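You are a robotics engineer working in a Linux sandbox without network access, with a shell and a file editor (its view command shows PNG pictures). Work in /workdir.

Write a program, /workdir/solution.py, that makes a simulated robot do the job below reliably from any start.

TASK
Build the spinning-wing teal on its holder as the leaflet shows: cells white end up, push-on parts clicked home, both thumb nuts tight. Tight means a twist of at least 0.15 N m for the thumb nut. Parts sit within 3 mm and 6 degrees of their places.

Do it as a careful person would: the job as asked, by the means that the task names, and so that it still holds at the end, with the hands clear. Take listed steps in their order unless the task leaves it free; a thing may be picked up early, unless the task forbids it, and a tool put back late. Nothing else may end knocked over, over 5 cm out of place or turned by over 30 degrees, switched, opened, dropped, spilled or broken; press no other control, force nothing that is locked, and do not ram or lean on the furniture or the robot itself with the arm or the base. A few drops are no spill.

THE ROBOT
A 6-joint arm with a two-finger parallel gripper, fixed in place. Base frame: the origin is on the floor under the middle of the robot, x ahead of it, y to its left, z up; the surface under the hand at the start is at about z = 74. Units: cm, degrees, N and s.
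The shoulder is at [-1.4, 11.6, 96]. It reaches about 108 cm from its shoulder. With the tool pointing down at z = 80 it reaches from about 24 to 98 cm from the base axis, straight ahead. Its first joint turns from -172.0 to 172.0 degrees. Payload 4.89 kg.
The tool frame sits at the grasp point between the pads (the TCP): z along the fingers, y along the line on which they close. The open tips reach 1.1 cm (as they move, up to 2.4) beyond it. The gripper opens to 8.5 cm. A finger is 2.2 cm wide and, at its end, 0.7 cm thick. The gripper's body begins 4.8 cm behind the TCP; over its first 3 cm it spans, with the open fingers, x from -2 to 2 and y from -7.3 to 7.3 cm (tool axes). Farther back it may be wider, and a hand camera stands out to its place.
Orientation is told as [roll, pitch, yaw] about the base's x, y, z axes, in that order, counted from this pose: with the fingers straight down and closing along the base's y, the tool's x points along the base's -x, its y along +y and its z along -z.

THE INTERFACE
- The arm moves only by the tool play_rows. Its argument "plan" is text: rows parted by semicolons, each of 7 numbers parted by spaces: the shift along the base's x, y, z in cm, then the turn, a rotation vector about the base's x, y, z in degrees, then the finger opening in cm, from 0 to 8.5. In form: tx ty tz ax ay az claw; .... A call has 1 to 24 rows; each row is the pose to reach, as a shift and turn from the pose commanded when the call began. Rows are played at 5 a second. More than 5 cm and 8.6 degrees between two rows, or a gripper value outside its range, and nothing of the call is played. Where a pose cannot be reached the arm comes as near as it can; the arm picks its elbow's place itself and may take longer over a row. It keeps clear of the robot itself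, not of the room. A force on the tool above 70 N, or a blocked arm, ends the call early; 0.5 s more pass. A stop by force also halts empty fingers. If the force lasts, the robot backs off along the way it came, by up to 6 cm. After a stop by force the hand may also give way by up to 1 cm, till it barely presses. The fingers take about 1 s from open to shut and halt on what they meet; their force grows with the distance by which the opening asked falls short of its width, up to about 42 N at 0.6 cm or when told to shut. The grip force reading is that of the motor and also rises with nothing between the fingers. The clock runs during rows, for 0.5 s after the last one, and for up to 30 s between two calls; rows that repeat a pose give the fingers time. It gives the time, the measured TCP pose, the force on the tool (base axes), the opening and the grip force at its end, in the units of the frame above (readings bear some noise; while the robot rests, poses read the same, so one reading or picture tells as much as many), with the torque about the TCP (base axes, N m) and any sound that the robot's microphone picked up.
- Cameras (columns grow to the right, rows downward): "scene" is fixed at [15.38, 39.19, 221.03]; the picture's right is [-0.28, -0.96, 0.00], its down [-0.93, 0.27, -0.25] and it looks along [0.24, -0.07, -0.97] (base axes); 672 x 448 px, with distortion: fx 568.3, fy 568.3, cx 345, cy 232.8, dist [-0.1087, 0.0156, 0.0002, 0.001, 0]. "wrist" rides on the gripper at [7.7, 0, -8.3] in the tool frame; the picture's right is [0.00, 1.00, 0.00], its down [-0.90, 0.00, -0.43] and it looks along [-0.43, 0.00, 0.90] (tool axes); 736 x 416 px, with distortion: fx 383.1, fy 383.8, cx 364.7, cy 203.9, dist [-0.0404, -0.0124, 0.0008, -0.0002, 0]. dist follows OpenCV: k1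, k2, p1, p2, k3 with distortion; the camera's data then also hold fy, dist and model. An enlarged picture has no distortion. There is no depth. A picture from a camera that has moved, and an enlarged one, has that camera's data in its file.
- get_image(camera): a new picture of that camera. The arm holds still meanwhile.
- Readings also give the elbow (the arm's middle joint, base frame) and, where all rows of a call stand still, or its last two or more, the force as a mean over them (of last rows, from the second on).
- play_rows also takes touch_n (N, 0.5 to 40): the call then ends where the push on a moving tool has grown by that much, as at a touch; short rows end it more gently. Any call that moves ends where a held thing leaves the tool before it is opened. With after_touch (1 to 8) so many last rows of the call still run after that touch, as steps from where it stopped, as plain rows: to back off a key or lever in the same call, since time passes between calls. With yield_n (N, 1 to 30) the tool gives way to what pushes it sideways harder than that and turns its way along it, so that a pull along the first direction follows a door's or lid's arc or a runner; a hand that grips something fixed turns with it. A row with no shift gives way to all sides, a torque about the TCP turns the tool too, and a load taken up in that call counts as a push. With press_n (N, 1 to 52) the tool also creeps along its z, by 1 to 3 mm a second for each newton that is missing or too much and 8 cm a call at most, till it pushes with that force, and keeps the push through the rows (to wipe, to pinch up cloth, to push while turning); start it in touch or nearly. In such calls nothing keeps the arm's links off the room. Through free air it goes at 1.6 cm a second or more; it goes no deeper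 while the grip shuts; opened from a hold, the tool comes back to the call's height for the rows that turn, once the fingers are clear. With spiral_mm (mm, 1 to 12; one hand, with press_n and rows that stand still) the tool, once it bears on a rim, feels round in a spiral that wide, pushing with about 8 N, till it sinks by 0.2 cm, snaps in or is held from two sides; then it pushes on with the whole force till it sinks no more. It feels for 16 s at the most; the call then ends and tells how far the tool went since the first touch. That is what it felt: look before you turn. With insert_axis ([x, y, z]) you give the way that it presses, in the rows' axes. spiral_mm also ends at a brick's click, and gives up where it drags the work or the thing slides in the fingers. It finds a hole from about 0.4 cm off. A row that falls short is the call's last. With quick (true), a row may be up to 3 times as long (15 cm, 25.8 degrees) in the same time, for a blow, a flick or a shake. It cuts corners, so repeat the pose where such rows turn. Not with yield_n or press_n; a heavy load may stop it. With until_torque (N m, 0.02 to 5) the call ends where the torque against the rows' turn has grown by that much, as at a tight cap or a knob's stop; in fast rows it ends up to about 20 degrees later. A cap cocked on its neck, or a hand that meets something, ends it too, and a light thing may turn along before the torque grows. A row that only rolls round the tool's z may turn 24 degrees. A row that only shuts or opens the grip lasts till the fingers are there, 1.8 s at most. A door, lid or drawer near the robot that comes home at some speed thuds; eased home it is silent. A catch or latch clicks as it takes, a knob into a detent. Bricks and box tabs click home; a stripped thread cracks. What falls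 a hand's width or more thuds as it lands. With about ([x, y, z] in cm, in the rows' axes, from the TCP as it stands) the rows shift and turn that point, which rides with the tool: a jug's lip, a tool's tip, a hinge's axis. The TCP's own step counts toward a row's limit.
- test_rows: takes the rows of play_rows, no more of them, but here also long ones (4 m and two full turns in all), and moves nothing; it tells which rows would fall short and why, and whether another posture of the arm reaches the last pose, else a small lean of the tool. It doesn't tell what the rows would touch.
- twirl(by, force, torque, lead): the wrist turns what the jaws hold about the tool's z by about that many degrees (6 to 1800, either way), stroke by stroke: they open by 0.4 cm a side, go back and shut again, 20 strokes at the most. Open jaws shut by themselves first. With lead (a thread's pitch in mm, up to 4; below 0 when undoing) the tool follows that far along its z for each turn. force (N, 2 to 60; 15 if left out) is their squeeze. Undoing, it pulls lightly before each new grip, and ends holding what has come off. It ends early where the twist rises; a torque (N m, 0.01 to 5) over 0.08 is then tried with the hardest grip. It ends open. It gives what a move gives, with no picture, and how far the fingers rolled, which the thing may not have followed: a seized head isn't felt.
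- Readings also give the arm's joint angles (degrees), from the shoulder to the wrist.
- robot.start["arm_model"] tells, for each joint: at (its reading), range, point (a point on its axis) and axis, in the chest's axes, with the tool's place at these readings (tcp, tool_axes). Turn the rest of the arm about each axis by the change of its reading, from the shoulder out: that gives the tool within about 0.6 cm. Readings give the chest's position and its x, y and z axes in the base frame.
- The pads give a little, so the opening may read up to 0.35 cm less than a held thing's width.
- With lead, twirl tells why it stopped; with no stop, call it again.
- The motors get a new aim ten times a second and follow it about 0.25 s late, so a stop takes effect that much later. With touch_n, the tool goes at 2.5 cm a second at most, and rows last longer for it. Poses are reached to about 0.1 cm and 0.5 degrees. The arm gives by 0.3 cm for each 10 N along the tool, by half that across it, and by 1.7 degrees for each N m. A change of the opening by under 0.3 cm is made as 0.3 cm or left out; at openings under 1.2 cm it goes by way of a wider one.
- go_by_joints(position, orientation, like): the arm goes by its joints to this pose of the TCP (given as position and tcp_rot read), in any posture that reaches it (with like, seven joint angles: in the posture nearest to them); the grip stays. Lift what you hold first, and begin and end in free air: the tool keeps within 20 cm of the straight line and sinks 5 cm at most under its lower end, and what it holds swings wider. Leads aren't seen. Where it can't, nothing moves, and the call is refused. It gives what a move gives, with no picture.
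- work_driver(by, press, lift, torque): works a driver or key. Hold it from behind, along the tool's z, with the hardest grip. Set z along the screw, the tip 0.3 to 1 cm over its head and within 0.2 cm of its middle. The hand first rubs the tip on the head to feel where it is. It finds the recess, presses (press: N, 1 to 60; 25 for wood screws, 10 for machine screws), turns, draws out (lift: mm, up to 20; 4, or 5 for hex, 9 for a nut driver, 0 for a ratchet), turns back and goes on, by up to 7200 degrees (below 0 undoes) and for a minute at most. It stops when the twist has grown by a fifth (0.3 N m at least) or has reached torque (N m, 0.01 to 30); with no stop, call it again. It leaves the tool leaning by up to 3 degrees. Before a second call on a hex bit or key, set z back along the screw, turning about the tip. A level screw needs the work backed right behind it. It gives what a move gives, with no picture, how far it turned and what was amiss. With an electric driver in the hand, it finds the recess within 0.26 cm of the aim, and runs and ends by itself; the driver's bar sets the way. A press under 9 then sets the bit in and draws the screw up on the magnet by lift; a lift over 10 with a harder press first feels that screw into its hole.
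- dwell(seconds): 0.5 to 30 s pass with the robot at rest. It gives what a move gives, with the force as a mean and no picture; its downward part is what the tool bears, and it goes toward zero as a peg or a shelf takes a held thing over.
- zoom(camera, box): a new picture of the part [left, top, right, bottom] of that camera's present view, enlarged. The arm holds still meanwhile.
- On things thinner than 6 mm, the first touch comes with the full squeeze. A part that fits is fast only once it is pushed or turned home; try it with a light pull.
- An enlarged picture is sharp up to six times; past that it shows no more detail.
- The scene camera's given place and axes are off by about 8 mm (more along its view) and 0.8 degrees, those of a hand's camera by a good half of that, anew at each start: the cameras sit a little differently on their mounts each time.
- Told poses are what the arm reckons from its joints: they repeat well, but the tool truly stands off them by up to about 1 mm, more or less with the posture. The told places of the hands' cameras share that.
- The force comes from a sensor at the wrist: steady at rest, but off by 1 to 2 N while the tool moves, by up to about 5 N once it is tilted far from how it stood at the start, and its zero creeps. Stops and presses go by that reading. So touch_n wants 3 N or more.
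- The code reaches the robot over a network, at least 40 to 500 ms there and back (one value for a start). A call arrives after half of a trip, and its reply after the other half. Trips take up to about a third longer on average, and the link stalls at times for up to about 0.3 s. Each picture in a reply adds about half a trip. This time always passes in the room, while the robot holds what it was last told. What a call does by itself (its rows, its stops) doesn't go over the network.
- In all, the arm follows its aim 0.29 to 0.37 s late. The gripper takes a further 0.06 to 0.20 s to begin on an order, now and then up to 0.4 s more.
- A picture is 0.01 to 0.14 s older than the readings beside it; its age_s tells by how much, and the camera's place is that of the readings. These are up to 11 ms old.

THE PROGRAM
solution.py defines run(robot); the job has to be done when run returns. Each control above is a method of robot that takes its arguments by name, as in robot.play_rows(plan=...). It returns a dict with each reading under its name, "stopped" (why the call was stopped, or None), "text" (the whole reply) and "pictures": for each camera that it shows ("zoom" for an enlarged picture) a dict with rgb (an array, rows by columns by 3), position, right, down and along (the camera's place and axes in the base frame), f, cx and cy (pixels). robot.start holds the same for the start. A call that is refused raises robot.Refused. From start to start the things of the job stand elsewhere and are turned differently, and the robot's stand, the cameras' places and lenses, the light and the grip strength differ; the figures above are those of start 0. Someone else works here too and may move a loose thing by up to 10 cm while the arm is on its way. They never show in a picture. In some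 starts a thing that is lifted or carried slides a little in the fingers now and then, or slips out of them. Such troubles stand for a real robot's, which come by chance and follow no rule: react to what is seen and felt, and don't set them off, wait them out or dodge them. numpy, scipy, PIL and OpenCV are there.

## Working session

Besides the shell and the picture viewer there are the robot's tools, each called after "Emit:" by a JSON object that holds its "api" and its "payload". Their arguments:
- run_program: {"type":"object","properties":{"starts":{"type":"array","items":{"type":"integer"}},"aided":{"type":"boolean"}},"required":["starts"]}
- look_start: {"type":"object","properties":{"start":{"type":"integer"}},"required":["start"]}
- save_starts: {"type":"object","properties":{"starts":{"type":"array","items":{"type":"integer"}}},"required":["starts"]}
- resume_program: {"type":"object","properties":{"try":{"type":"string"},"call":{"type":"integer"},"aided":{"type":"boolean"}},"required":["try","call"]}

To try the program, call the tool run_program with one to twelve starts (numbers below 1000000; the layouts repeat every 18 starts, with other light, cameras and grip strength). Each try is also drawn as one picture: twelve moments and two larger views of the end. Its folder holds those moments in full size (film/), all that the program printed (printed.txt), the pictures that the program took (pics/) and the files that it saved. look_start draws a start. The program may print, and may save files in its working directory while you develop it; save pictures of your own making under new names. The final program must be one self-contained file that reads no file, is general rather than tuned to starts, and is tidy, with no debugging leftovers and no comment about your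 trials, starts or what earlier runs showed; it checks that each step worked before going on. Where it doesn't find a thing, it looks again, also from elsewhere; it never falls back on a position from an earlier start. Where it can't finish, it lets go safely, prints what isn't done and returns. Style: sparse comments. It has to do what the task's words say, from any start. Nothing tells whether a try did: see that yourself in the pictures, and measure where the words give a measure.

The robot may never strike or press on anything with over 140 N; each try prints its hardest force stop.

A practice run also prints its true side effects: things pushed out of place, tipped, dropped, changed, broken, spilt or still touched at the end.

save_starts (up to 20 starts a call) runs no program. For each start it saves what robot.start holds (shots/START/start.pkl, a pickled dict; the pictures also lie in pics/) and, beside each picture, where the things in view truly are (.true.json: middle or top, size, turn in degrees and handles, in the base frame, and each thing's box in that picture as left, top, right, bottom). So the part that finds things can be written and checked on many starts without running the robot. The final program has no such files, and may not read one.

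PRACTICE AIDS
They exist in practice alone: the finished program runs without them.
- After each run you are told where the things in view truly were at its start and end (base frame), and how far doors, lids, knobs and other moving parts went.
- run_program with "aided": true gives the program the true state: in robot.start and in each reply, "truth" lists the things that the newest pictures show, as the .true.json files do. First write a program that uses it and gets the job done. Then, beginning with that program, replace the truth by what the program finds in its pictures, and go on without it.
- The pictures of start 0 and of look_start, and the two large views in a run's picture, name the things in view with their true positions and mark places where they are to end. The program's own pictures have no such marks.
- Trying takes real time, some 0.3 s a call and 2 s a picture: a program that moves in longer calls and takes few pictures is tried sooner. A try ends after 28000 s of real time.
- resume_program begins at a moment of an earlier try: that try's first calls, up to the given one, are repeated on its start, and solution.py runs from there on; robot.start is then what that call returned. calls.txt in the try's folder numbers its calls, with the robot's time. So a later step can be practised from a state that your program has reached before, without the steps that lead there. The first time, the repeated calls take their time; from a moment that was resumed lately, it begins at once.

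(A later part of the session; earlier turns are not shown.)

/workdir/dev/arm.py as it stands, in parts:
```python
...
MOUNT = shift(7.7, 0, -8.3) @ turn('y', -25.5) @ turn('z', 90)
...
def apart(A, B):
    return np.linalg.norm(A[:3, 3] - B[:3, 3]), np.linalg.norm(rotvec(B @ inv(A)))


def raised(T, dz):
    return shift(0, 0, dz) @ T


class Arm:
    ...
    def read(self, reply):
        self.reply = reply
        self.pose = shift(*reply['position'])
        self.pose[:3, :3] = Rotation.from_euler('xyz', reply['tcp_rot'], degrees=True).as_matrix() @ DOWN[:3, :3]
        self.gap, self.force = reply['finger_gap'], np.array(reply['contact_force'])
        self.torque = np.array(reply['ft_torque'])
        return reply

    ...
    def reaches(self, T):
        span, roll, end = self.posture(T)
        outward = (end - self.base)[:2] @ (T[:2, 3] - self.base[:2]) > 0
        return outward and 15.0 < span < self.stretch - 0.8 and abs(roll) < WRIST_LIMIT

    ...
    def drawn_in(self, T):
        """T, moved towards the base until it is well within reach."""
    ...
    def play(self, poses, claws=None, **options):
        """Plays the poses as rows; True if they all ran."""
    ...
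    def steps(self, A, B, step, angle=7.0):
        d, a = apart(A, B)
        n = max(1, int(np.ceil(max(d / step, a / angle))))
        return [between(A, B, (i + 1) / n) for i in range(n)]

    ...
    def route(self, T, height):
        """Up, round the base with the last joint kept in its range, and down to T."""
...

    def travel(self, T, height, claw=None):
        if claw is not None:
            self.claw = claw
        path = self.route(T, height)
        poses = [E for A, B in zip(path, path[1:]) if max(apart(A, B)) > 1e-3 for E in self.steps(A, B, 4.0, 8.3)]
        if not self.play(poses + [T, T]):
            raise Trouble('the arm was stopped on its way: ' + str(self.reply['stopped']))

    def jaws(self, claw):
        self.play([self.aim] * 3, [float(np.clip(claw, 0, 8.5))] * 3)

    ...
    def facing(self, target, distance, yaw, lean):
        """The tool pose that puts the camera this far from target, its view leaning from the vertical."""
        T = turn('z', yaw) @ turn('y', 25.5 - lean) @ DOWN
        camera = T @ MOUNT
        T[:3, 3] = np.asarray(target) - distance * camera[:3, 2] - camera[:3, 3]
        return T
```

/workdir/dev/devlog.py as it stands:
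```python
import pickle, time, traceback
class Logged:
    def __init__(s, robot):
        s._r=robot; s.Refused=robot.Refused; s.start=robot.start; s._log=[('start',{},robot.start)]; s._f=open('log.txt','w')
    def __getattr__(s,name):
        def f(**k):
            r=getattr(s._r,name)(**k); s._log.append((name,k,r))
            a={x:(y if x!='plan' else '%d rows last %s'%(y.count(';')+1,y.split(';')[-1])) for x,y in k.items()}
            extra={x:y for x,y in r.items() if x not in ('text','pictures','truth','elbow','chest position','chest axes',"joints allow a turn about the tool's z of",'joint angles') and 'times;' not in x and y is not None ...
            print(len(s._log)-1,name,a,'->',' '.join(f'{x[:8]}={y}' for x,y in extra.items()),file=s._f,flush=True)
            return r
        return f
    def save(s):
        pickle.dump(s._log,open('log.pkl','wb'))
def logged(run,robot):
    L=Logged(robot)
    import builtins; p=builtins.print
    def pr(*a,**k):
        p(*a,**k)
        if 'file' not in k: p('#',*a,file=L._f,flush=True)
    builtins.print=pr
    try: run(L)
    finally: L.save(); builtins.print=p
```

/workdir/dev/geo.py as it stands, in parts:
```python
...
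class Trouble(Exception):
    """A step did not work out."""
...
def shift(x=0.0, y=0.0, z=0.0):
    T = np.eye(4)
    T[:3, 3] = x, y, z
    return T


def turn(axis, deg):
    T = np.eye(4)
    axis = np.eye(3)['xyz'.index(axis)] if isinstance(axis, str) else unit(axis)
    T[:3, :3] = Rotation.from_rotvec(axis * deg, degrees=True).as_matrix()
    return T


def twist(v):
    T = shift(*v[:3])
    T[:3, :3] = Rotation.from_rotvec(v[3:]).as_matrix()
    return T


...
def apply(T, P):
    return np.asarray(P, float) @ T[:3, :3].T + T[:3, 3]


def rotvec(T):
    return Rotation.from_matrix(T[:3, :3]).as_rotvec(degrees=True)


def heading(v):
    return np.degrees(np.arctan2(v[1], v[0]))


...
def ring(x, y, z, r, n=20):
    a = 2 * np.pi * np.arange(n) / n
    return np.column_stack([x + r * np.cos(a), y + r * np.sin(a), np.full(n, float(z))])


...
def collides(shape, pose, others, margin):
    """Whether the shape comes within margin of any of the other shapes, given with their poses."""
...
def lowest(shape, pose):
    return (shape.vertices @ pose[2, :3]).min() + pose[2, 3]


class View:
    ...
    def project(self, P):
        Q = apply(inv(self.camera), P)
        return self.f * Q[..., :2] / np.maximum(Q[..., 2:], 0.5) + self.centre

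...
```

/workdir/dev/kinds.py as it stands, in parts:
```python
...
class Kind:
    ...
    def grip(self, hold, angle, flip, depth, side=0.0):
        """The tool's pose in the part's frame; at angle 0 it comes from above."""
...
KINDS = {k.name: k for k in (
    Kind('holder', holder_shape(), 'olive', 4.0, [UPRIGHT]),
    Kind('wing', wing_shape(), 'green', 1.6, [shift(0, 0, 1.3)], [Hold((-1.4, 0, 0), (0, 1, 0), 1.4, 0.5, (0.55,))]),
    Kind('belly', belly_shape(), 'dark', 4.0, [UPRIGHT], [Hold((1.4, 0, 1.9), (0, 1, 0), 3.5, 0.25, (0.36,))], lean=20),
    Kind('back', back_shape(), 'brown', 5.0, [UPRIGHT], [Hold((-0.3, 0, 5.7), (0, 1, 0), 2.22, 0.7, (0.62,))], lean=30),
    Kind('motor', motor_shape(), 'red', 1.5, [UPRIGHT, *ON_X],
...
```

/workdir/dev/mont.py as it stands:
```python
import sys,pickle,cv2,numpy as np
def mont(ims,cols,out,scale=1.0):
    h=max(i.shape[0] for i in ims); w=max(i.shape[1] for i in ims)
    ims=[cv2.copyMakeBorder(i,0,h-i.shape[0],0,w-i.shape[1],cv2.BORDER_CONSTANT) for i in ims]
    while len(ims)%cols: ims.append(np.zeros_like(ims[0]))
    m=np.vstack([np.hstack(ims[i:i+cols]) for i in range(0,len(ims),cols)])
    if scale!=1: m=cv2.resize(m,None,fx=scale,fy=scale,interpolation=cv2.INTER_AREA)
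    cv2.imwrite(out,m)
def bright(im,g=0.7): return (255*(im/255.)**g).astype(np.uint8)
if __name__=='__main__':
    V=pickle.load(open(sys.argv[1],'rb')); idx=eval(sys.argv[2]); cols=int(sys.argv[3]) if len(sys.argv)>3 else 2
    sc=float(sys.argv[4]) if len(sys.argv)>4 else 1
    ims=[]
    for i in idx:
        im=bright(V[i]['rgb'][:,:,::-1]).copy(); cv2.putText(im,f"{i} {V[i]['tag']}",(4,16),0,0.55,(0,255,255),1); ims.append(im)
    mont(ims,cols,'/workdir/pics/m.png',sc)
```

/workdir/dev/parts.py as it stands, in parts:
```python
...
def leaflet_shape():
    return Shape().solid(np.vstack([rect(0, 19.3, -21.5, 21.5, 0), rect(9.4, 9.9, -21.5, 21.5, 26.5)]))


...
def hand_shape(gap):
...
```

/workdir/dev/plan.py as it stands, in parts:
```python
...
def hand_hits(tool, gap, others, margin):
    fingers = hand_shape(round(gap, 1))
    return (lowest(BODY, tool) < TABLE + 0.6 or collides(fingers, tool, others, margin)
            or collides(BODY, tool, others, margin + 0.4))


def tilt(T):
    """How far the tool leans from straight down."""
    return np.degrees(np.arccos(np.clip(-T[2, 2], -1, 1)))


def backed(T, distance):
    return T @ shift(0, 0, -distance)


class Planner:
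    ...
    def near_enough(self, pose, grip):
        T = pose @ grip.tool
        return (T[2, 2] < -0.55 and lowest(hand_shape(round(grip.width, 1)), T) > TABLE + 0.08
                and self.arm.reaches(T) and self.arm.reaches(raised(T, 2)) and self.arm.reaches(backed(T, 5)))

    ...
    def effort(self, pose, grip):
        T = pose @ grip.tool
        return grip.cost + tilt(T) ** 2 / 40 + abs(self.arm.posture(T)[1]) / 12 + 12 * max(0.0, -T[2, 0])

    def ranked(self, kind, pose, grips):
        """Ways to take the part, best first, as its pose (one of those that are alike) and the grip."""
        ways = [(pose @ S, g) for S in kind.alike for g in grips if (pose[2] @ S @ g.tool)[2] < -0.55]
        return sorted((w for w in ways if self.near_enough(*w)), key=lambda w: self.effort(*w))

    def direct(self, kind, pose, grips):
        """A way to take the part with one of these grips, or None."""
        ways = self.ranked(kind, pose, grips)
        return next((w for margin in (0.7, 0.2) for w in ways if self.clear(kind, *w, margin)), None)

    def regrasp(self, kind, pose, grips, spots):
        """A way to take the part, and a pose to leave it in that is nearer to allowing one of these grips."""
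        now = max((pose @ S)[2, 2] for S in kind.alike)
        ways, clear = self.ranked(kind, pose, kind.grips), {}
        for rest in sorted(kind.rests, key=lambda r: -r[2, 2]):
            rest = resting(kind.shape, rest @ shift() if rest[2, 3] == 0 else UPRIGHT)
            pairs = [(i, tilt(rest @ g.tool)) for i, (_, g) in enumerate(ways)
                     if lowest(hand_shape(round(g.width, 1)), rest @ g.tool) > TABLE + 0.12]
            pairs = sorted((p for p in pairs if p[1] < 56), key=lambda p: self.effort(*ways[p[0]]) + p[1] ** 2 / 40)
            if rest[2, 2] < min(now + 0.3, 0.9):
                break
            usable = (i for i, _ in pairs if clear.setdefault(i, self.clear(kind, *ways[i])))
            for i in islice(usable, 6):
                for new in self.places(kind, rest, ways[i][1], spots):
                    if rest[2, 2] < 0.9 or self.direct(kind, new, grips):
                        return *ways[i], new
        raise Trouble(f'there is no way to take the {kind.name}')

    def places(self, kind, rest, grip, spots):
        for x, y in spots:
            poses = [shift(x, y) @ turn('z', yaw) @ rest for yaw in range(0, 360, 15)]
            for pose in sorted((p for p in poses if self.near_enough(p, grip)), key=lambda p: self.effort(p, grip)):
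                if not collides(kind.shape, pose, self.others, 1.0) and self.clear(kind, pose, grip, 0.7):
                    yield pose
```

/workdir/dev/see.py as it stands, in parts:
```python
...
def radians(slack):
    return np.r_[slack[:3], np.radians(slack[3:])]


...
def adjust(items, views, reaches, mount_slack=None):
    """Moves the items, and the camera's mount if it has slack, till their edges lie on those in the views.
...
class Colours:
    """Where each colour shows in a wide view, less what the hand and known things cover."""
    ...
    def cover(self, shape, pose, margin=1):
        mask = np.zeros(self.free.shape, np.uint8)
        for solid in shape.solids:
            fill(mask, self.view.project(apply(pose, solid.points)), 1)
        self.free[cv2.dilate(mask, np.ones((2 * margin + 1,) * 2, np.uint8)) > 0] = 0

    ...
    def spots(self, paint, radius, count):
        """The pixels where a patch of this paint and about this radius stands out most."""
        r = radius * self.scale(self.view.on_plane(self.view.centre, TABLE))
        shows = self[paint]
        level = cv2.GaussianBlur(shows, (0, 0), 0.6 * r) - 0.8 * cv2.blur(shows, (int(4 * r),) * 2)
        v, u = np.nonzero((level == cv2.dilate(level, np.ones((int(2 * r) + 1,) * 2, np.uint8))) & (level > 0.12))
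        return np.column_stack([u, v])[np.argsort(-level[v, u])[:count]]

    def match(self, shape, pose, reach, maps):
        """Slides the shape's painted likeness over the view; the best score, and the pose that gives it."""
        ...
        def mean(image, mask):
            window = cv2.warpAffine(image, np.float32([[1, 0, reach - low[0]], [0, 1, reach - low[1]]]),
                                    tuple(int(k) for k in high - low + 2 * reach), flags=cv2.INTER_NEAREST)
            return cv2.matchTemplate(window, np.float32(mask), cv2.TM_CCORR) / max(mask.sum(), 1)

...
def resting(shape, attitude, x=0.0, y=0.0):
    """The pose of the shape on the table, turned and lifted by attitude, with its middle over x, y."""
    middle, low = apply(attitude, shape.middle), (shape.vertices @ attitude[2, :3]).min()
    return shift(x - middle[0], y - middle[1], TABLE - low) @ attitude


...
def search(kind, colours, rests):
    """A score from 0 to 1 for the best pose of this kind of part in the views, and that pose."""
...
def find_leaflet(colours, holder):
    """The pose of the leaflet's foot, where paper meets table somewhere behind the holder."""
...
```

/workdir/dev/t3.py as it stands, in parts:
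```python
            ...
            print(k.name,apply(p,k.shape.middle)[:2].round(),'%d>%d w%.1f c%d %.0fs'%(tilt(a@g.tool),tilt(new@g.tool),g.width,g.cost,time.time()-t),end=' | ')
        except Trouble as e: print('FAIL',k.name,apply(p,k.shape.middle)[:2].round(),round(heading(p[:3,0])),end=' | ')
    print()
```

```bash
cd /workdir/dev && python3 - <<'E'
p=open('plan.py').read()
i=p.index('    def regrasp'); j=p.index('    def places')
p=p[:i]+'''    def regrasp(self, kind, pose, grips, spots, detour=True):
        """A way to take the part and a pose to leave it in that is nearer to allowing one of these grips, or None."""
        now = max((pose @ S)[2, 2] for S in kind.alike)
        ways = self.ranked(kind, pose, kind.grips)
        clear = lru_cache(None)(lambda i: self.clear(kind, *ways[i]))
        better = sorted((r for r in kind.rests if not r[2, 3] and r[2, 2] > min(now + 0.3, 0.9)), key=lambda r: -r[2, 2])
        for rest in better + [None] * detour:
            laid = [resting(kind.shape, turn('z', 0) @ shift(*-p[:3, 3]) @ p if rest is None else rest) for p, _ in ways]
            costs = [(self.effort(p, g) + tilt(L @ g.tool) ** 2 / 40, i) for i, ((p, g), L) in enumerate(zip(ways, laid))
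                     if above_table(L @ g.tool, g.width)]
            for i in islice((i for _, i in sorted(costs) if clear(i)), 6):
                for new in islice(self.places(kind, laid[i], ways[i][1], spots), 40):
                    if (self.regrasp(kind, new, grips, spots, False) if rest is None
                            else rest[2, 2] < 0.9 or self.direct(kind, new, grips)):
                        return *ways[i], new
        return None

'''+p[j:]
p=p.replace("turn('z', 0) @ shift","shift")
p=p.replace('''        return (T[2, 2] < -0.55 and lowest(hand_shape(round(grip.width, 1)), T) > TABLE + 0.08
                and self.arm.reaches(T) and self.arm.reaches(raised(T, 2)) and self.arm.reaches(backed(T, 5)))''','''        return above_table(T, grip.width) and all(self.arm.reaches(E) for E in (T, raised(T, 2), backed(T, 5)))''')
p=p.replace('''def backed''','''def above_table(T, width):
    return T[2, 2] < -0.55 and lowest(hand_shape(round(width, 1)), T) > TABLE + 0.08


def backed''')
open('plan.py','w').write(p)
t=open('t3.py').read()
t=t.replace("except Trouble as e","except TypeError as e")
open('t3.py','w').write(t)
E
python3 t3.py 2 3
cat > bench.py <<'E'
from plan import *

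LEAFLET = leaflet_shape()
SURVEY = [(48, -14), (70, -12), (68, 20), (46, 20), (46, 58), (66, 56)]
WIDER = [(36, -24), (60, -34), (82, 2), (78, 38), (58, 72), (36, 70), (34, 38), (34, 4)]


class Part:
    def __init__(self, name, kind, seat):
        self.name, self.kind, self.shape, self.seat = name, KINDS[kind], KINDS[kind].shape, seat
        self.pose, self.built = None, False


class Bench:
    """Knows where things lie, and finds, takes and sets down parts."""

    def __init__(self, arm, parts):
        self.arm, self.parts, self.holder = arm, parts, Part('holder', 'holder', None)
        self.leaflet, self.held, self.grasp, self.grip, self.bare = None, None, None, None, []

    def others(self, *without):
        known = [(p.shape, p.pose) for p in (self.holder, *self.parts)
                 if p.pose is not None and p is not self.held and p not in without]
        return known + [(LEAFLET, self.leaflet)] * (self.leaflet is not None)

    def look(self, points=None, *without):
        view = self.arm.look(points)
        view.blockers += self.others(*without)
        if self.held:
            view.blockers.append((self.held.shape, view.tool @ self.grasp))
        return view

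    def blocked(self, path, gap, margin):
        others = self.others()
        return any(hand_hits(T, gap, others, margin)
                   or self.held and collides(self.held.shape, T @ self.grasp, others, margin) for T in path)

    def travel(self, T, claw=None):
        """Goes to T: straight if that is near and free, else over the top of everything on the way."""
        arm = self.arm
        gap = arm.gap if claw is None else claw
        distance, angle = apart(arm.aim, T)
        if distance < 9 and angle < 20 and not self.blocked(arm.steps(arm.aim, T, 1.0), max(gap, arm.gap), 0.3):
            return arm.follow([arm.aim, T], claw, 2.0)
        hanging = [lowest(hand_shape(0.0), E) - E[2, 3] for E in (arm.aim, T)]
        hanging += [lowest(self.held.shape, E @ self.grasp) - E[2, 3] for E in (arm.aim, T) if self.held]
        tallest = max([3.0] + [np.ptp(p.shape.vertices[:, 2]) for p in self.parts if not p.built and p is not self.held])
        height = TABLE + tallest + 1.5 - min(hanging) if self.leaflet is not None else 106.0
        while height < 114 and self.blocked(arm.route(T, height)[1:-1], gap, 1.2):
            height += 2
        arm.follow(arm.route(T, height), claw)

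    def wide_view(self, x, y, distance=46):
        self.travel(self.arm.drawn_in(self.arm.facing((x, y, TABLE), distance, 0, 8 if x < 50 else 20)), 8.5)
        return self.arm.look()

    def colours(self, views):
        middle = (62, 20) if self.holder.pose is None else self.holder.pose[:2, 3] - (3, 0)
        out = [Colours(v, middle) for v in views]
        for c in out:
            for shape, pose in self.others():
                c.cover(shape, pose)
        return out

    def spot(self, parts, views):
        """Looks for these parts in the views; True if all were found."""
        colours = self.colours(views)
        for usual in (True, False):
            for part in sorted((p for p in parts if p.pose is None), key=lambda p: list(KINDS).index(p.kind.name)):
                score, pose = search(part.kind, colours, part.kind.usual if usual else part.kind.rests)
                print('  spot', part.name, round(score, 2), None if pose is None else pose[:3, 3].round(1))  # dev
                if score > (0.62 if usual else 0.52):
                    part.pose = pose
                    for c in colours:
                        c.cover(part.shape, pose)
        return all(p.pose is not None for p in parts)

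    def survey(self):
        """Finds the holder, the leaflet and all loose parts, and notes where the table is bare."""
        loose = [p for p in self.parts if not p.built and p is not self.held]
        views = [self.wide_view(*at) for at in SURVEY[::1 if self.arm.pose[1, 3] < 20 else -1]]
        spare = iter(WIDER)

        def find(parts):
            while not self.spot(parts, views):
                more = [self.wide_view(*at) for at in islice(spare, 4)]
                if not more:
                    return False
                views.extend(more)
            return True

        for part in loose:
            part.pose = None
        if self.holder.pose is None:
            if not find([self.holder]):
                raise Trouble('the holder was not found')
            self.leaflet = find_leaflet(self.colours(views), self.holder.pose)[1]
            self.calibrate()
            for view in views:
                view.mount = self.arm.mount
            self.leaflet = None
            self.leaflet = find_leaflet(self.colours(views), self.holder.pose)[1]
        find(loose)
        grid = np.stack(np.meshgrid(np.arange(30, 76, 2.0), np.arange(-20, 62, 2.0), TABLE), -1).reshape(-1, 3)
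        P = grid[:, None] + np.vstack([ring(0, 0, 0, r, 12) for r in (0.5, 3, 5.5)])
        colours = [Colours(v, self.holder.pose[:2, 3]) for v in views]
        self.bare = grid[(np.max([c.view.at(c['table'], P) for c in colours], axis=0) > 0.4).mean(1) > 0.93, :2]
        self.views = views  # dev

    def calibrate(self):
        """Finds how the camera sits on the hand, from the finger pads and the holder seen from four sides."""
        arm, holder, views = self.arm, self.holder, []
        for yaw, lean in ((0, 2), (-75, 25), (85, 25), (0, 28)):
            T = arm.facing(apply(holder.pose, (0, 0, 2)), 26, yaw, lean)
            while self.blocked([T], 8.5, 2.0):
                T = backed(T, 2)
            self.travel(T, 8.5)
            views.append(arm.look())
        pads = Item(views[0].blockers[0][0], shift(), [0.005] * 6, True)
        self.calib = views  # dev
        items, slack = [Item(holder.shape, holder.pose, (2, 2, 0.1, 0.15, 0.15, 5)), pads], (0.6, 0.6, 0.8, 0.7, 0.7, 0.7)
        poses, scores, arm.mount = adjust(items, views, (1.2, 1.0, 0.8) + ROUGH + FINE, slack)
        print('  calib', np.round(scores, 2), (inv(MOUNT) @ arm.mount)[:3, 3].round(2), rotvec(inv(MOUNT) @ arm.mount).round(2), poses[0][:3, 3].round(2), heading(poses[0][:3, 0]).round(2))  # dev
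        holder.pose = poses[0]
E
python3 - <<'E'
a=open('/workdir/dev/arm.py').read()
i=a.index('    def travel'); j=a.index('    def jaws')
a=a[:i]+'''    def follow(self, path, claw=None, step=4.0):
        if claw is not None:
            self.claw = claw
        poses = [E for A, B in zip(path, path[1:]) if max(apart(A, B)) > 1e-3 for E in self.steps(A, B, step, 8.3)]
        if not self.play(poses + [path[-1]] * 2):
            raise Trouble('the arm was stopped on its way: ' + str(self.reply['stopped']))

'''+a[j:]
open('/workdir/dev/arm.py','w').write(a)
E
cat > ../solution.py <<'E'
import sys; sys.path.insert(0,'/workdir/dev')
from bench import *
from devlog import logged
import pickle
def dump(views,f): pickle.dump([dict(rgb=v.rgb,f=v.f,cx=v.centre[0],cy=v.centre[1],tool=v.tool,gap=8.5) for v in views],open(f,'wb'))
def go(robot):
    parts=[Part(n,n,None) for n in 'belly motor receiver cell cell bridge tail back nut nut head wing wing'.split()]
    b=Bench(Arm(robot),parts)
    import builtins,io; p=builtins.print; f=open('out.txt','w'); builtins.print=lambda *a,**k: p(*a,**k) if 'file' in k else p(*a,file=f,flush=True)
    b.survey(); dump(b.views,'survey.pkl'); dump(b.calib,'calib.pkl'); print('bare',len(b.bare),'leaflet',b.leaflet[:3,3],heading(b.leaflet[:3,0]))
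    builtins.print=p
def run(robot): logged(go,robot)
E
```

```text
2: receiver [66. 12.] 44>45 w2.8 c10 0s | cell [53. 81.] 8>8 w1.6 c0 1s | nut [63. 72.] 8>8 w2.4 c0 1s | nut [67. 77.] 17>17 w2.4 c0 0s | head [80. 21.] 0>0 w7.8 c25 0s | 
3: receiver [56. 19.] 44>45 w2.8 c10 0s | back lean 30 | nut [82. 55.] 9>8 w2.4 c0 0s | head [80. 35.] 44>45 w7.8 c25 0s | 
```

Emit:
{"api": "run_program", "payload": {"starts": [20,21,23,31,34]}}

```text
start 20: the program ran to its end; ended at 50 s after 21 calls; force stops 0; side effects: none; picture: runs/008_start20/film.png
truly, at the start (base frame, cm): battery cell middle [41.1, 25.7, 75.6], turned 40.0 degrees; battery cell middle [52.9, 81.3, 75.6], turned -151.0 degrees; teal tail middle [71.2, -0.3, 74.4], turned 175.0 degrees; back shell middle [62.7, 60.0, 77.2], turned 169.0 degrees; belly shell middle [59.3, 41.4, 78.5], turned -14.0 degrees; wing motor middle [66.2, 20.7, 76.2], turned -75.0 degrees; battery bridge middle [42.4, 62.4, 74.5], turned -55.0 degrees; remote receiver middle [66.3, 12.2, 74.6], turned -45.0 degrees; thumb nut middle [63.4, 71.8, 74.7], turned 171.0 degrees; thumb nut middle [66.7, 76.8, 74.7], turned 2.0 degrees; teal head middle [79.5, 21.4, 75.7], turned 91.0 degrees; decoy wing middle [49.1, -2.8, 76.0], turned 1.0 degrees; decoy wing middle [59.2, -2.3, 76.0], turned -3.0 degrees; leaflet middle [93.6, 29.6, 87.3], turned -90.0 degrees
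truly, at the end (base frame, cm): battery cell middle [41.1, 25.7, 75.6], turned 40.0 degrees; battery cell middle [52.9, 81.3, 75.6], turned -151.0 degrees; teal tail middle [71.2, -0.3, 74.4], turned 175.0 degrees; back shell middle [62.7, 60.0, 77.2], turned 169.0 degrees; belly shell middle [59.3, 41.4, 78.5], turned -14.0 degrees; wing motor middle [66.2, 20.7, 76.2], turned -75.0 degrees; battery bridge middle [42.4, 62.4, 74.5], turned -55.0 degrees; remote receiver middle [66.3, 12.2, 74.6], turned -45.0 degrees; thumb nut middle [63.4, 71.8, 74.7], turned 171.0 degrees; thumb nut middle [66.7, 76.8, 74.7], turned 2.0 degrees; teal head middle [79.5, 21.4, 75.7], turned 91.0 degrees; decoy wing middle [49.1, -2.8, 76.0], turned 1.0 degrees; decoy wing middle [59.2, -2.3, 76.0], turned -3.0 degrees; leaflet middle [93.6, 29.6, 87.3], turned -90.0 degrees

start 21: the program ran to its end; ended at 40 s after 21 calls; force stops 0; side effects: none; picture: runs/008_start21/film.png
truly, at the start (base frame, cm): battery cell middle [52.7, 29.9, 75.6], turned 163.0 degrees; battery cell middle [54.4, 64.9, 75.6], turned 49.0 degrees; teal tail middle [77.9, 24.7, 74.4], turned -95.0 degrees; back shell middle [73.3, 73.9, 77.2], turned -175.0 degrees; belly shell middle [61.6, 50.3, 78.5], turned -164.0 degrees; wing motor middle [80.0, 1.9, 76.2], turned -68.0 degrees; battery bridge middle [49.5, 72.9, 74.5], turned -100.0 degrees; remote receiver middle [56.1, 18.7, 74.6], turned -120.0 degrees; thumb nut middle [82.4, 55.2, 74.7], turned 94.0 degrees; thumb nut middle [49.4, 66.1, 74.7], turned -6.0 degrees; teal head middle [80.5, 34.6, 75.7], turned 6.0 degrees; decoy wing middle [54.3, -4.0, 76.0], turned 0.0 degrees; decoy wing middle [63.7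, -1.9, 76.0], turned -2.0 degrees
truly, at the end (base frame, cm): battery cell middle [52.7, 29.9, 75.6], turned 163.0 degrees; battery cell middle [54.4, 64.9, 75.6], turned 49.0 degrees; teal tail middle [77.9, 24.7, 74.4], turned -95.0 degrees; back shell middle [73.3, 73.9, 77.2], turned -175.0 degrees; belly shell middle [61.6, 50.3, 78.5], turned -164.0 degrees; wing motor middle [80.0, 1.9, 76.2], turned -68.0 degrees; battery bridge middle [49.5, 72.9, 74.5], turned -100.0 degrees; remote receiver middle [56.1, 18.7, 74.6], turned -120.0 degrees; thumb nut middle [82.4, 55.2, 74.7], turned 94.0 degrees; thumb nut middle [49.4, 66.1, 74.7], turned -6.0 degrees; teal head middle [80.5, 34.6, 75.7], turned 6.0 degrees; decoy wing middle [54.3, -4.0, 76.0], turned 0.0 degrees; decoy wing middle [63.7, -1.9, 76.0], turned -2.0 degrees; leaflet middle [98.1, 31.3, 87.3], turned -90.0 degrees

start 23: the program ran to its end; ended at 43 s after 21 calls; force stops 0; side effects: none; picture: runs/008_start23/film.png
truly, at the start (base frame, cm): battery cell middle [34.8, 35.2, 75.6], turned -59.0 degrees; battery cell middle [38.3, 69.4, 75.6], turned -41.0 degrees; teal tail middle [37.1, 4.5, 74.4], turned -15.0 degrees; back shell middle [62.6, 52.0, 77.2], turned -168.0 degrees; belly shell middle [54.5, 27.9, 78.5], turned -175.0 degrees; wing motor middle [47.9, 2.9, 76.2], turned -64.0 degrees; battery bridge middle [39.3, 62.4, 74.5], turned -178.0 degrees; remote receiver middle [34.8, -11.6, 74.6], turned -143.0 degrees; thumb nut middle [48.3, 67.6, 74.7], turned -62.0 degrees; thumb nut middle [70.5, 67.3, 74.7], turned 75.0 degrees; teal head middle [69.1, 8.2, 75.7], turned 124.0 degrees; decoy wing middle [44.3, -14.0, 76.0], turned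 0.0 degrees; decoy wing middle [53.8, -14.4, 76.0], turned -1.0 degrees
truly, at the end (base frame, cm): battery cell middle [34.8, 35.2, 75.6], turned -59.0 degrees; battery cell middle [38.3, 69.4, 75.6], turned -41.0 degrees; teal tail middle [37.1, 4.5, 74.4], turned -15.0 degrees; back shell middle [62.6, 52.0, 77.2], turned -168.0 degrees; belly shell middle [54.5, 27.9, 78.5], turned -175.0 degrees; wing motor middle [47.9, 2.9, 76.2], turned -64.0 degrees; battery bridge middle [39.3, 62.4, 74.5], turned -178.0 degrees; remote receiver middle [34.8, -11.6, 74.6], turned -143.0 degrees; thumb nut middle [48.3, 67.6, 74.7], turned -62.0 degrees; thumb nut middle [70.5, 67.3, 74.7], turned 75.0 degrees; teal head middle [69.1, 8.2, 75.7], turned 124.0 degrees; decoy wing middle [44.3, -14.0, 76.0], turned 0.0 degrees; decoy wing middle [53.8, -14.4, 76.0], turned -1.0 degrees; leaflet middle [87.5, 16.7, 87.3], turned -92.0 degrees

start 31: the program ran to its end; ended at 98 s after 37 calls; force stops 0; side effects: none; picture: runs/008_start31/film.png
truly, at the start (base frame, cm): battery cell middle [33.7, 14.8, 75.6], turned -140.0 degrees; battery cell middle [37.0, 54.6, 75.6], turned 66.0 degrees; teal tail middle [56.9, -7.5, 74.4], turned -17.0 degrees; back shell middle [51.3, 39.0, 77.2], turned -180.0 degrees; belly shell middle [44.1, 25.0, 78.5], turned 7.0 degrees; wing motor middle [42.9, -6.6, 76.2], turned -119.0 degrees; battery bridge middle [48.5, 55.4, 74.5], turned -171.0 degrees; remote receiver middle [31.9, -11.5, 74.6], turned -104.0 degrees; thumb nut middle [70.4, 36.7, 74.7], turned -22.0 degrees; thumb nut middle [43.8, 47.7, 74.7], turned 105.0 degrees; teal head middle [37.9, 7.0, 75.7], turned 56.0 degrees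; decoy wing middle [40.0, -21.8, 76.0], turned 2.0 degrees; decoy wing middle [50.3, -24.0, 76.0], turned 0.0 degrees
truly, at the end (base frame, cm): battery cell middle [33.7, 14.8, 75.6], turned -140.0 degrees; battery cell middle [37.0, 54.6, 75.6], turned 66.0 degrees; teal tail middle [56.9, -7.5, 74.4], turned -17.0 degrees; back shell middle [51.3, 39.0, 77.2], turned -180.0 degrees; belly shell middle [44.1, 25.0, 78.5], turned 7.0 degrees; wing motor middle [42.9, -6.6, 76.2], turned -119.0 degrees; battery bridge middle [48.5, 55.4, 74.5], turned -171.0 degrees; remote receiver middle [31.9, -11.5, 74.6], turned -104.0 degrees; thumb nut middle [70.4, 36.7, 74.7], turned -22.0 degrees; thumb nut middle [43.8, 47.7, 74.7], turned 105.0 degrees; teal head middle [37.9, 7.0, 75.7], turned 56.0 degrees; decoy wing middle [40.0, -21.8, 76.0], turned 2.0 degrees; decoy wing middle [50.3, -24.0, 76.0], turned 0.0 degrees

start 34: the program ran to its end; ended at 42 s after 21 calls; force stops 0; side effects: none; picture: runs/008_start34/film.png
truly, at the start (base frame, cm): battery cell middle [32.5, 46.6, 75.6], turned 71.0 degrees; battery cell middle [33.3, 53.6, 75.6], turned -173.0 degrees; teal tail middle [60.7, 10.0, 74.4], turned 83.0 degrees; back shell middle [52.7, 53.6, 77.2], turned -180.0 degrees; belly shell middle [57.4, 39.7, 78.5], turned 180.0 degrees; wing motor middle [35.3, 37.1, 76.2], turned 97.0 degrees; battery bridge middle [29.7, 67.8, 74.5], turned 157.0 degrees; remote receiver middle [66.2, -0.4, 74.6], turned -178.0 degrees; thumb nut middle [30.2, 60.3, 74.7], turned -158.0 degrees; thumb nut middle [60.7, 68.8, 74.7], turned 147.0 degrees; teal head middle [67.6, 27.6, 75.7], turned -178.0 degrees; decoy wing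 middle [39.3, -9.0, 76.0], turned 0.0 degrees; decoy wing middle [49.8, -9.4, 76.0], turned 0.0 degrees
truly, at the end (base frame, cm): battery cell middle [32.5, 46.6, 75.6], turned 71.0 degrees; battery cell middle [33.3, 53.6, 75.6], turned -173.0 degrees; teal tail middle [60.7, 10.0, 74.4], turned 83.0 degrees; back shell middle [52.7, 53.6, 77.2], turned -180.0 degrees; belly shell middle [57.4, 39.7, 78.5], turned 180.0 degrees; wing motor middle [35.3, 37.1, 76.2], turned 97.0 degrees; battery bridge middle [29.7, 67.8, 74.5], turned 157.0 degrees; remote receiver middle [66.2, -0.4, 74.6], turned -178.0 degrees; thumb nut middle [30.2, 60.3, 74.7], turned -158.0 degrees; thumb nut middle [60.7, 68.8, 74.7], turned 147.0 degrees; teal head middle [67.6, 27.6, 75.7], turned -178.0 degrees; decoy wing middle [39.3, -9.0, 76.0], turned 0.0 degrees; decoy wing middle [49.8, -9.4, 76.0], turned 0.0 degrees; leaflet middle [83.0, 29.1, 87.3], turned -89.0 degrees
```

```bash
cd /workdir; for s in 20 21 23 31 34; do echo "== $s"; sed 's/  spot //' runs/008_start$s/out.txt | tr -s ' ' | tr '\n' '|'; echo; done
```

```text
== 20
holder 0.85 [61.4 28.9 74. ]| calib [0.87 0.94] [-0.12 0.29 0.65] [-0.43 0.41 -0.32] [61.79 29.05 74.04] -179.99|wing 0.87 [59.6 5.5 76. ]|wing 0.87 [49.1 5.2 76. ]|belly 0.81 [59.4 41.7 73.5]|back 0.75 [62.5 60.1 74. ]|motor 0.77 [66. 21.5 74. ]|head 0.83 [77. 19.1 75.6]|receiver 0.87 [67.9 10.7 74.6]|bridge 0.95 [42.4 62.4 74. ]|cell 0.82 [41.1 25.7 74. ]|cell 0.76 [52.9 81.3 74. ]|tail 0.94 [68.8 -0. 74. ]|nut 0.92 [63.4 71.9 74. ]|nut 0.9 [66.7 76.8 74. ]|bare 270 leaflet [84.29242365 30.05362874 74.03755175] 0.0|
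== 21
holder 0.81 [67.2 29.2 74. ]| calib [0.84 0.88] [ 0.13 -0.02 1.04] [-0.25 -0.05 0.17] [66.79 28.99 74. ] -179.99|wing 0.86 [54.4 3.7 76. ]|wing 0.85 [64. 5.9 76. ]|belly 0.8 [61.8 50.2 73.5]|back 0.67 [73.1 73.8 74. ]|motor 0.74 [79.6 2.6 74. ]|head 0.83 [77.9 36.8 75.7]|receiver 0.96 [57.3 20.7 74.6]|bridge 0.93 [49.5 72.8 74. ]|cell 0.78 [52.7 29.9 74. ]|cell 0.78 [54.3 64.8 74. ]|tail 0.96 [77.7 22.2 74. ]|nut 0.91 [49.4 65.9 74. ]|nut 0.9 [82.4 55.2 74. ]|bare 204 leaflet [88.7949617 30.9877828 74.00085181] 0.0|
== 23
holder 0.78 [57.3 18.6 74. ]| calib [0.71 0.87] [-0.16 -0.36 -0.5 ] [ 0.21 0.12 -0.22] [56.74 19. 73.97] 179.94|wing 0.89 [53.8 -6.6 76. ]|wing 0.88 [44.3 -6.2 76. ]|belly 0.79 [54.4 28. 73.5]|back 0.71 [62.3 51.9 74. ]|motor 0.72 [47.4 3.6 74. ]|head 0.84 [68.1 4.8 75.6]|receiver 0.96 [ 36.6 -10.2 74.6]|bridge 0.96 [39.2 62.4 74. ]|cell 0.79 [38.3 69.4 74. ]|cell 0.69 [34.7 35.3 74. ]|tail 0.94 [39.5 3.9 74. ]|nut 0.88 [70.4 67.2 74. ]|nut 0.84 [48.2 67.5 74. ]|bare 307 leaflet [78.23905046 16.99875793 73.9697929 ] -2.0|
== 31
holder 0.7 [51.1 10. 74. ]| calib [0.86 0.93] [-0.14 0.3 1.55] [-0.14 0.04 -0.17] [51.79 9.02 74.01] -179.97|wing 0.9 [ 50.3 -16.1 76. ]|wing 0.85 [ 39.8 -13.9 76. ]|belly 0.84 [44.2 24.7 73.5]|back 0.64 [51.1 39. 74. ]|motor 0.77 [43.3 -5.9 74. ]|head 0.88 [34.6 6.8 75.7]|receiver 0.92 [ 31.5 -13.6 74.6]|bridge 0.95 [48.5 55.4 74. ]|cell 0.84 [33.7 14.7 74. ]|cell 0.43 [99.8 30.5 74. ]|tail 0.98 [59.2 -8.3 74. ]|nut 0.92 [70.4 36.7 74. ]|nut 0.91 [43.8 47.8 74. ]|cell 0.5 [102.6 32.2 74.8]|cell 0.38 [99.9 28.8 74. ]|cell 0.5 [102.6 32.2 74.8]|cell 0.38 [99.9 28.8 74. ]|cell 0.5 [102.6 32.2 74.8]|bare 359 leaflet [65.2904994 3.01662066 74.01095809] -6.000000000000001|
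== 34
holder 0.89 [51.7 24.5 74. ]| calib [0.87 0.88] [-0.13 0.27 0.56] [ 0.2 -0.43 -0.36] [51.83 23.99 74.05] -179.95|wing 0.89 [49.9 -1.5 76. ]|wing 0.87 [39.4 -1.1 76. ]|belly 0.81 [57.5 40. 73.5]|back 0.75 [52.5 53.6 74. ]|motor 0.82 [35.5 36.3 74. ]|head 0.86 [69.9 25.1 75.6]|receiver 0.91 [68.6 -0.3 74.6]|bridge 0.76 [29.8 67.8 74. ]|cell 0.87 [33.4 53.5 74. ]|cell 0.83 [32.6 46.6 74. ]|tail 0.97 [61.1 12.5 74. ]|nut 0.93 [60.8 68.9 74. ]|nut 0.91 [30.3 60.3 74. ]|bare 323 leaflet [73.8349924 28.9889508 74.05246912] 0.0|
```

```bash
cd /workdir/dev
python3 - <<'E'
from data import *
from bench import *
V=survey('/workdir/runs/008_start31/survey.pkl'); ims=[]
M=MOUNT@twist(np.r_[-0.14,0.3,1.55,np.radians([-0.14,0.04,-0.17])])
k=KINDS['cell']
for v in V:
    v.mount=M; uv=v.project(np.array([37,54.6,77.2]))
    if (uv>30).all() and (uv<v.size-30).all():
        u,w=uv.astype(int); c=Colours(v,(49,9)); ims.append(cv2.resize(v.rgb[w-30:w+30,u-30:u+30,::-1],None,fx=4,fy=4))
        print(c.logs[w,u].round(2),v.rgb[w,u],c.free[w,u],uv.round(),c.spots('white',0.9,8).tolist(),c.match(k.shape,shift(37,54.6,74),0.5,{p:c[p] for p in k.shape.paints})[0],fit(k.shape,shift(37,54.6,74),[v],FLAT,ROUGH[2:])[1])
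mont(ims,4,'/workdir/pics/m.png')
E
```

```text
[ 0.14 -0.04  0.15] [224 204 195] 1.0 [335. 126.] [[98, 198], [36, 81], [31, 149], [0, 354], [45, 219], [61, 74], [123, 210], [108, 145]] 0.34100902886952406 0.9688768836379494
[ 0.11 -0.03  0.11] [248 227 210] 1.0 [667. 128.] [[406, 198], [369, 198], [447, 190], [365, 149], [370, 221], [442, 143], [450, 213], [258, 352]] 0.5251749226134552 0.9079350257826967
[ 0.28 -0.12  0.2 ] [255 255 255] 1.0 [234. 211.] [[32, 292], [0, 200], [15, 232], [11, 274], [32, 271], [34, 350], [0, 356], [147, 273]] 0.16048420242043876 0.6764683868591241
[ 0.29 -0.11  0.13] [255 251 235] 1.0 [502. 231.] [[263, 293], [211, 254], [293, 289], [284, 246], [220, 195], [296, 311], [240, 183], [212, 228]] 0.20369355057347233 0.7222866426721636
```

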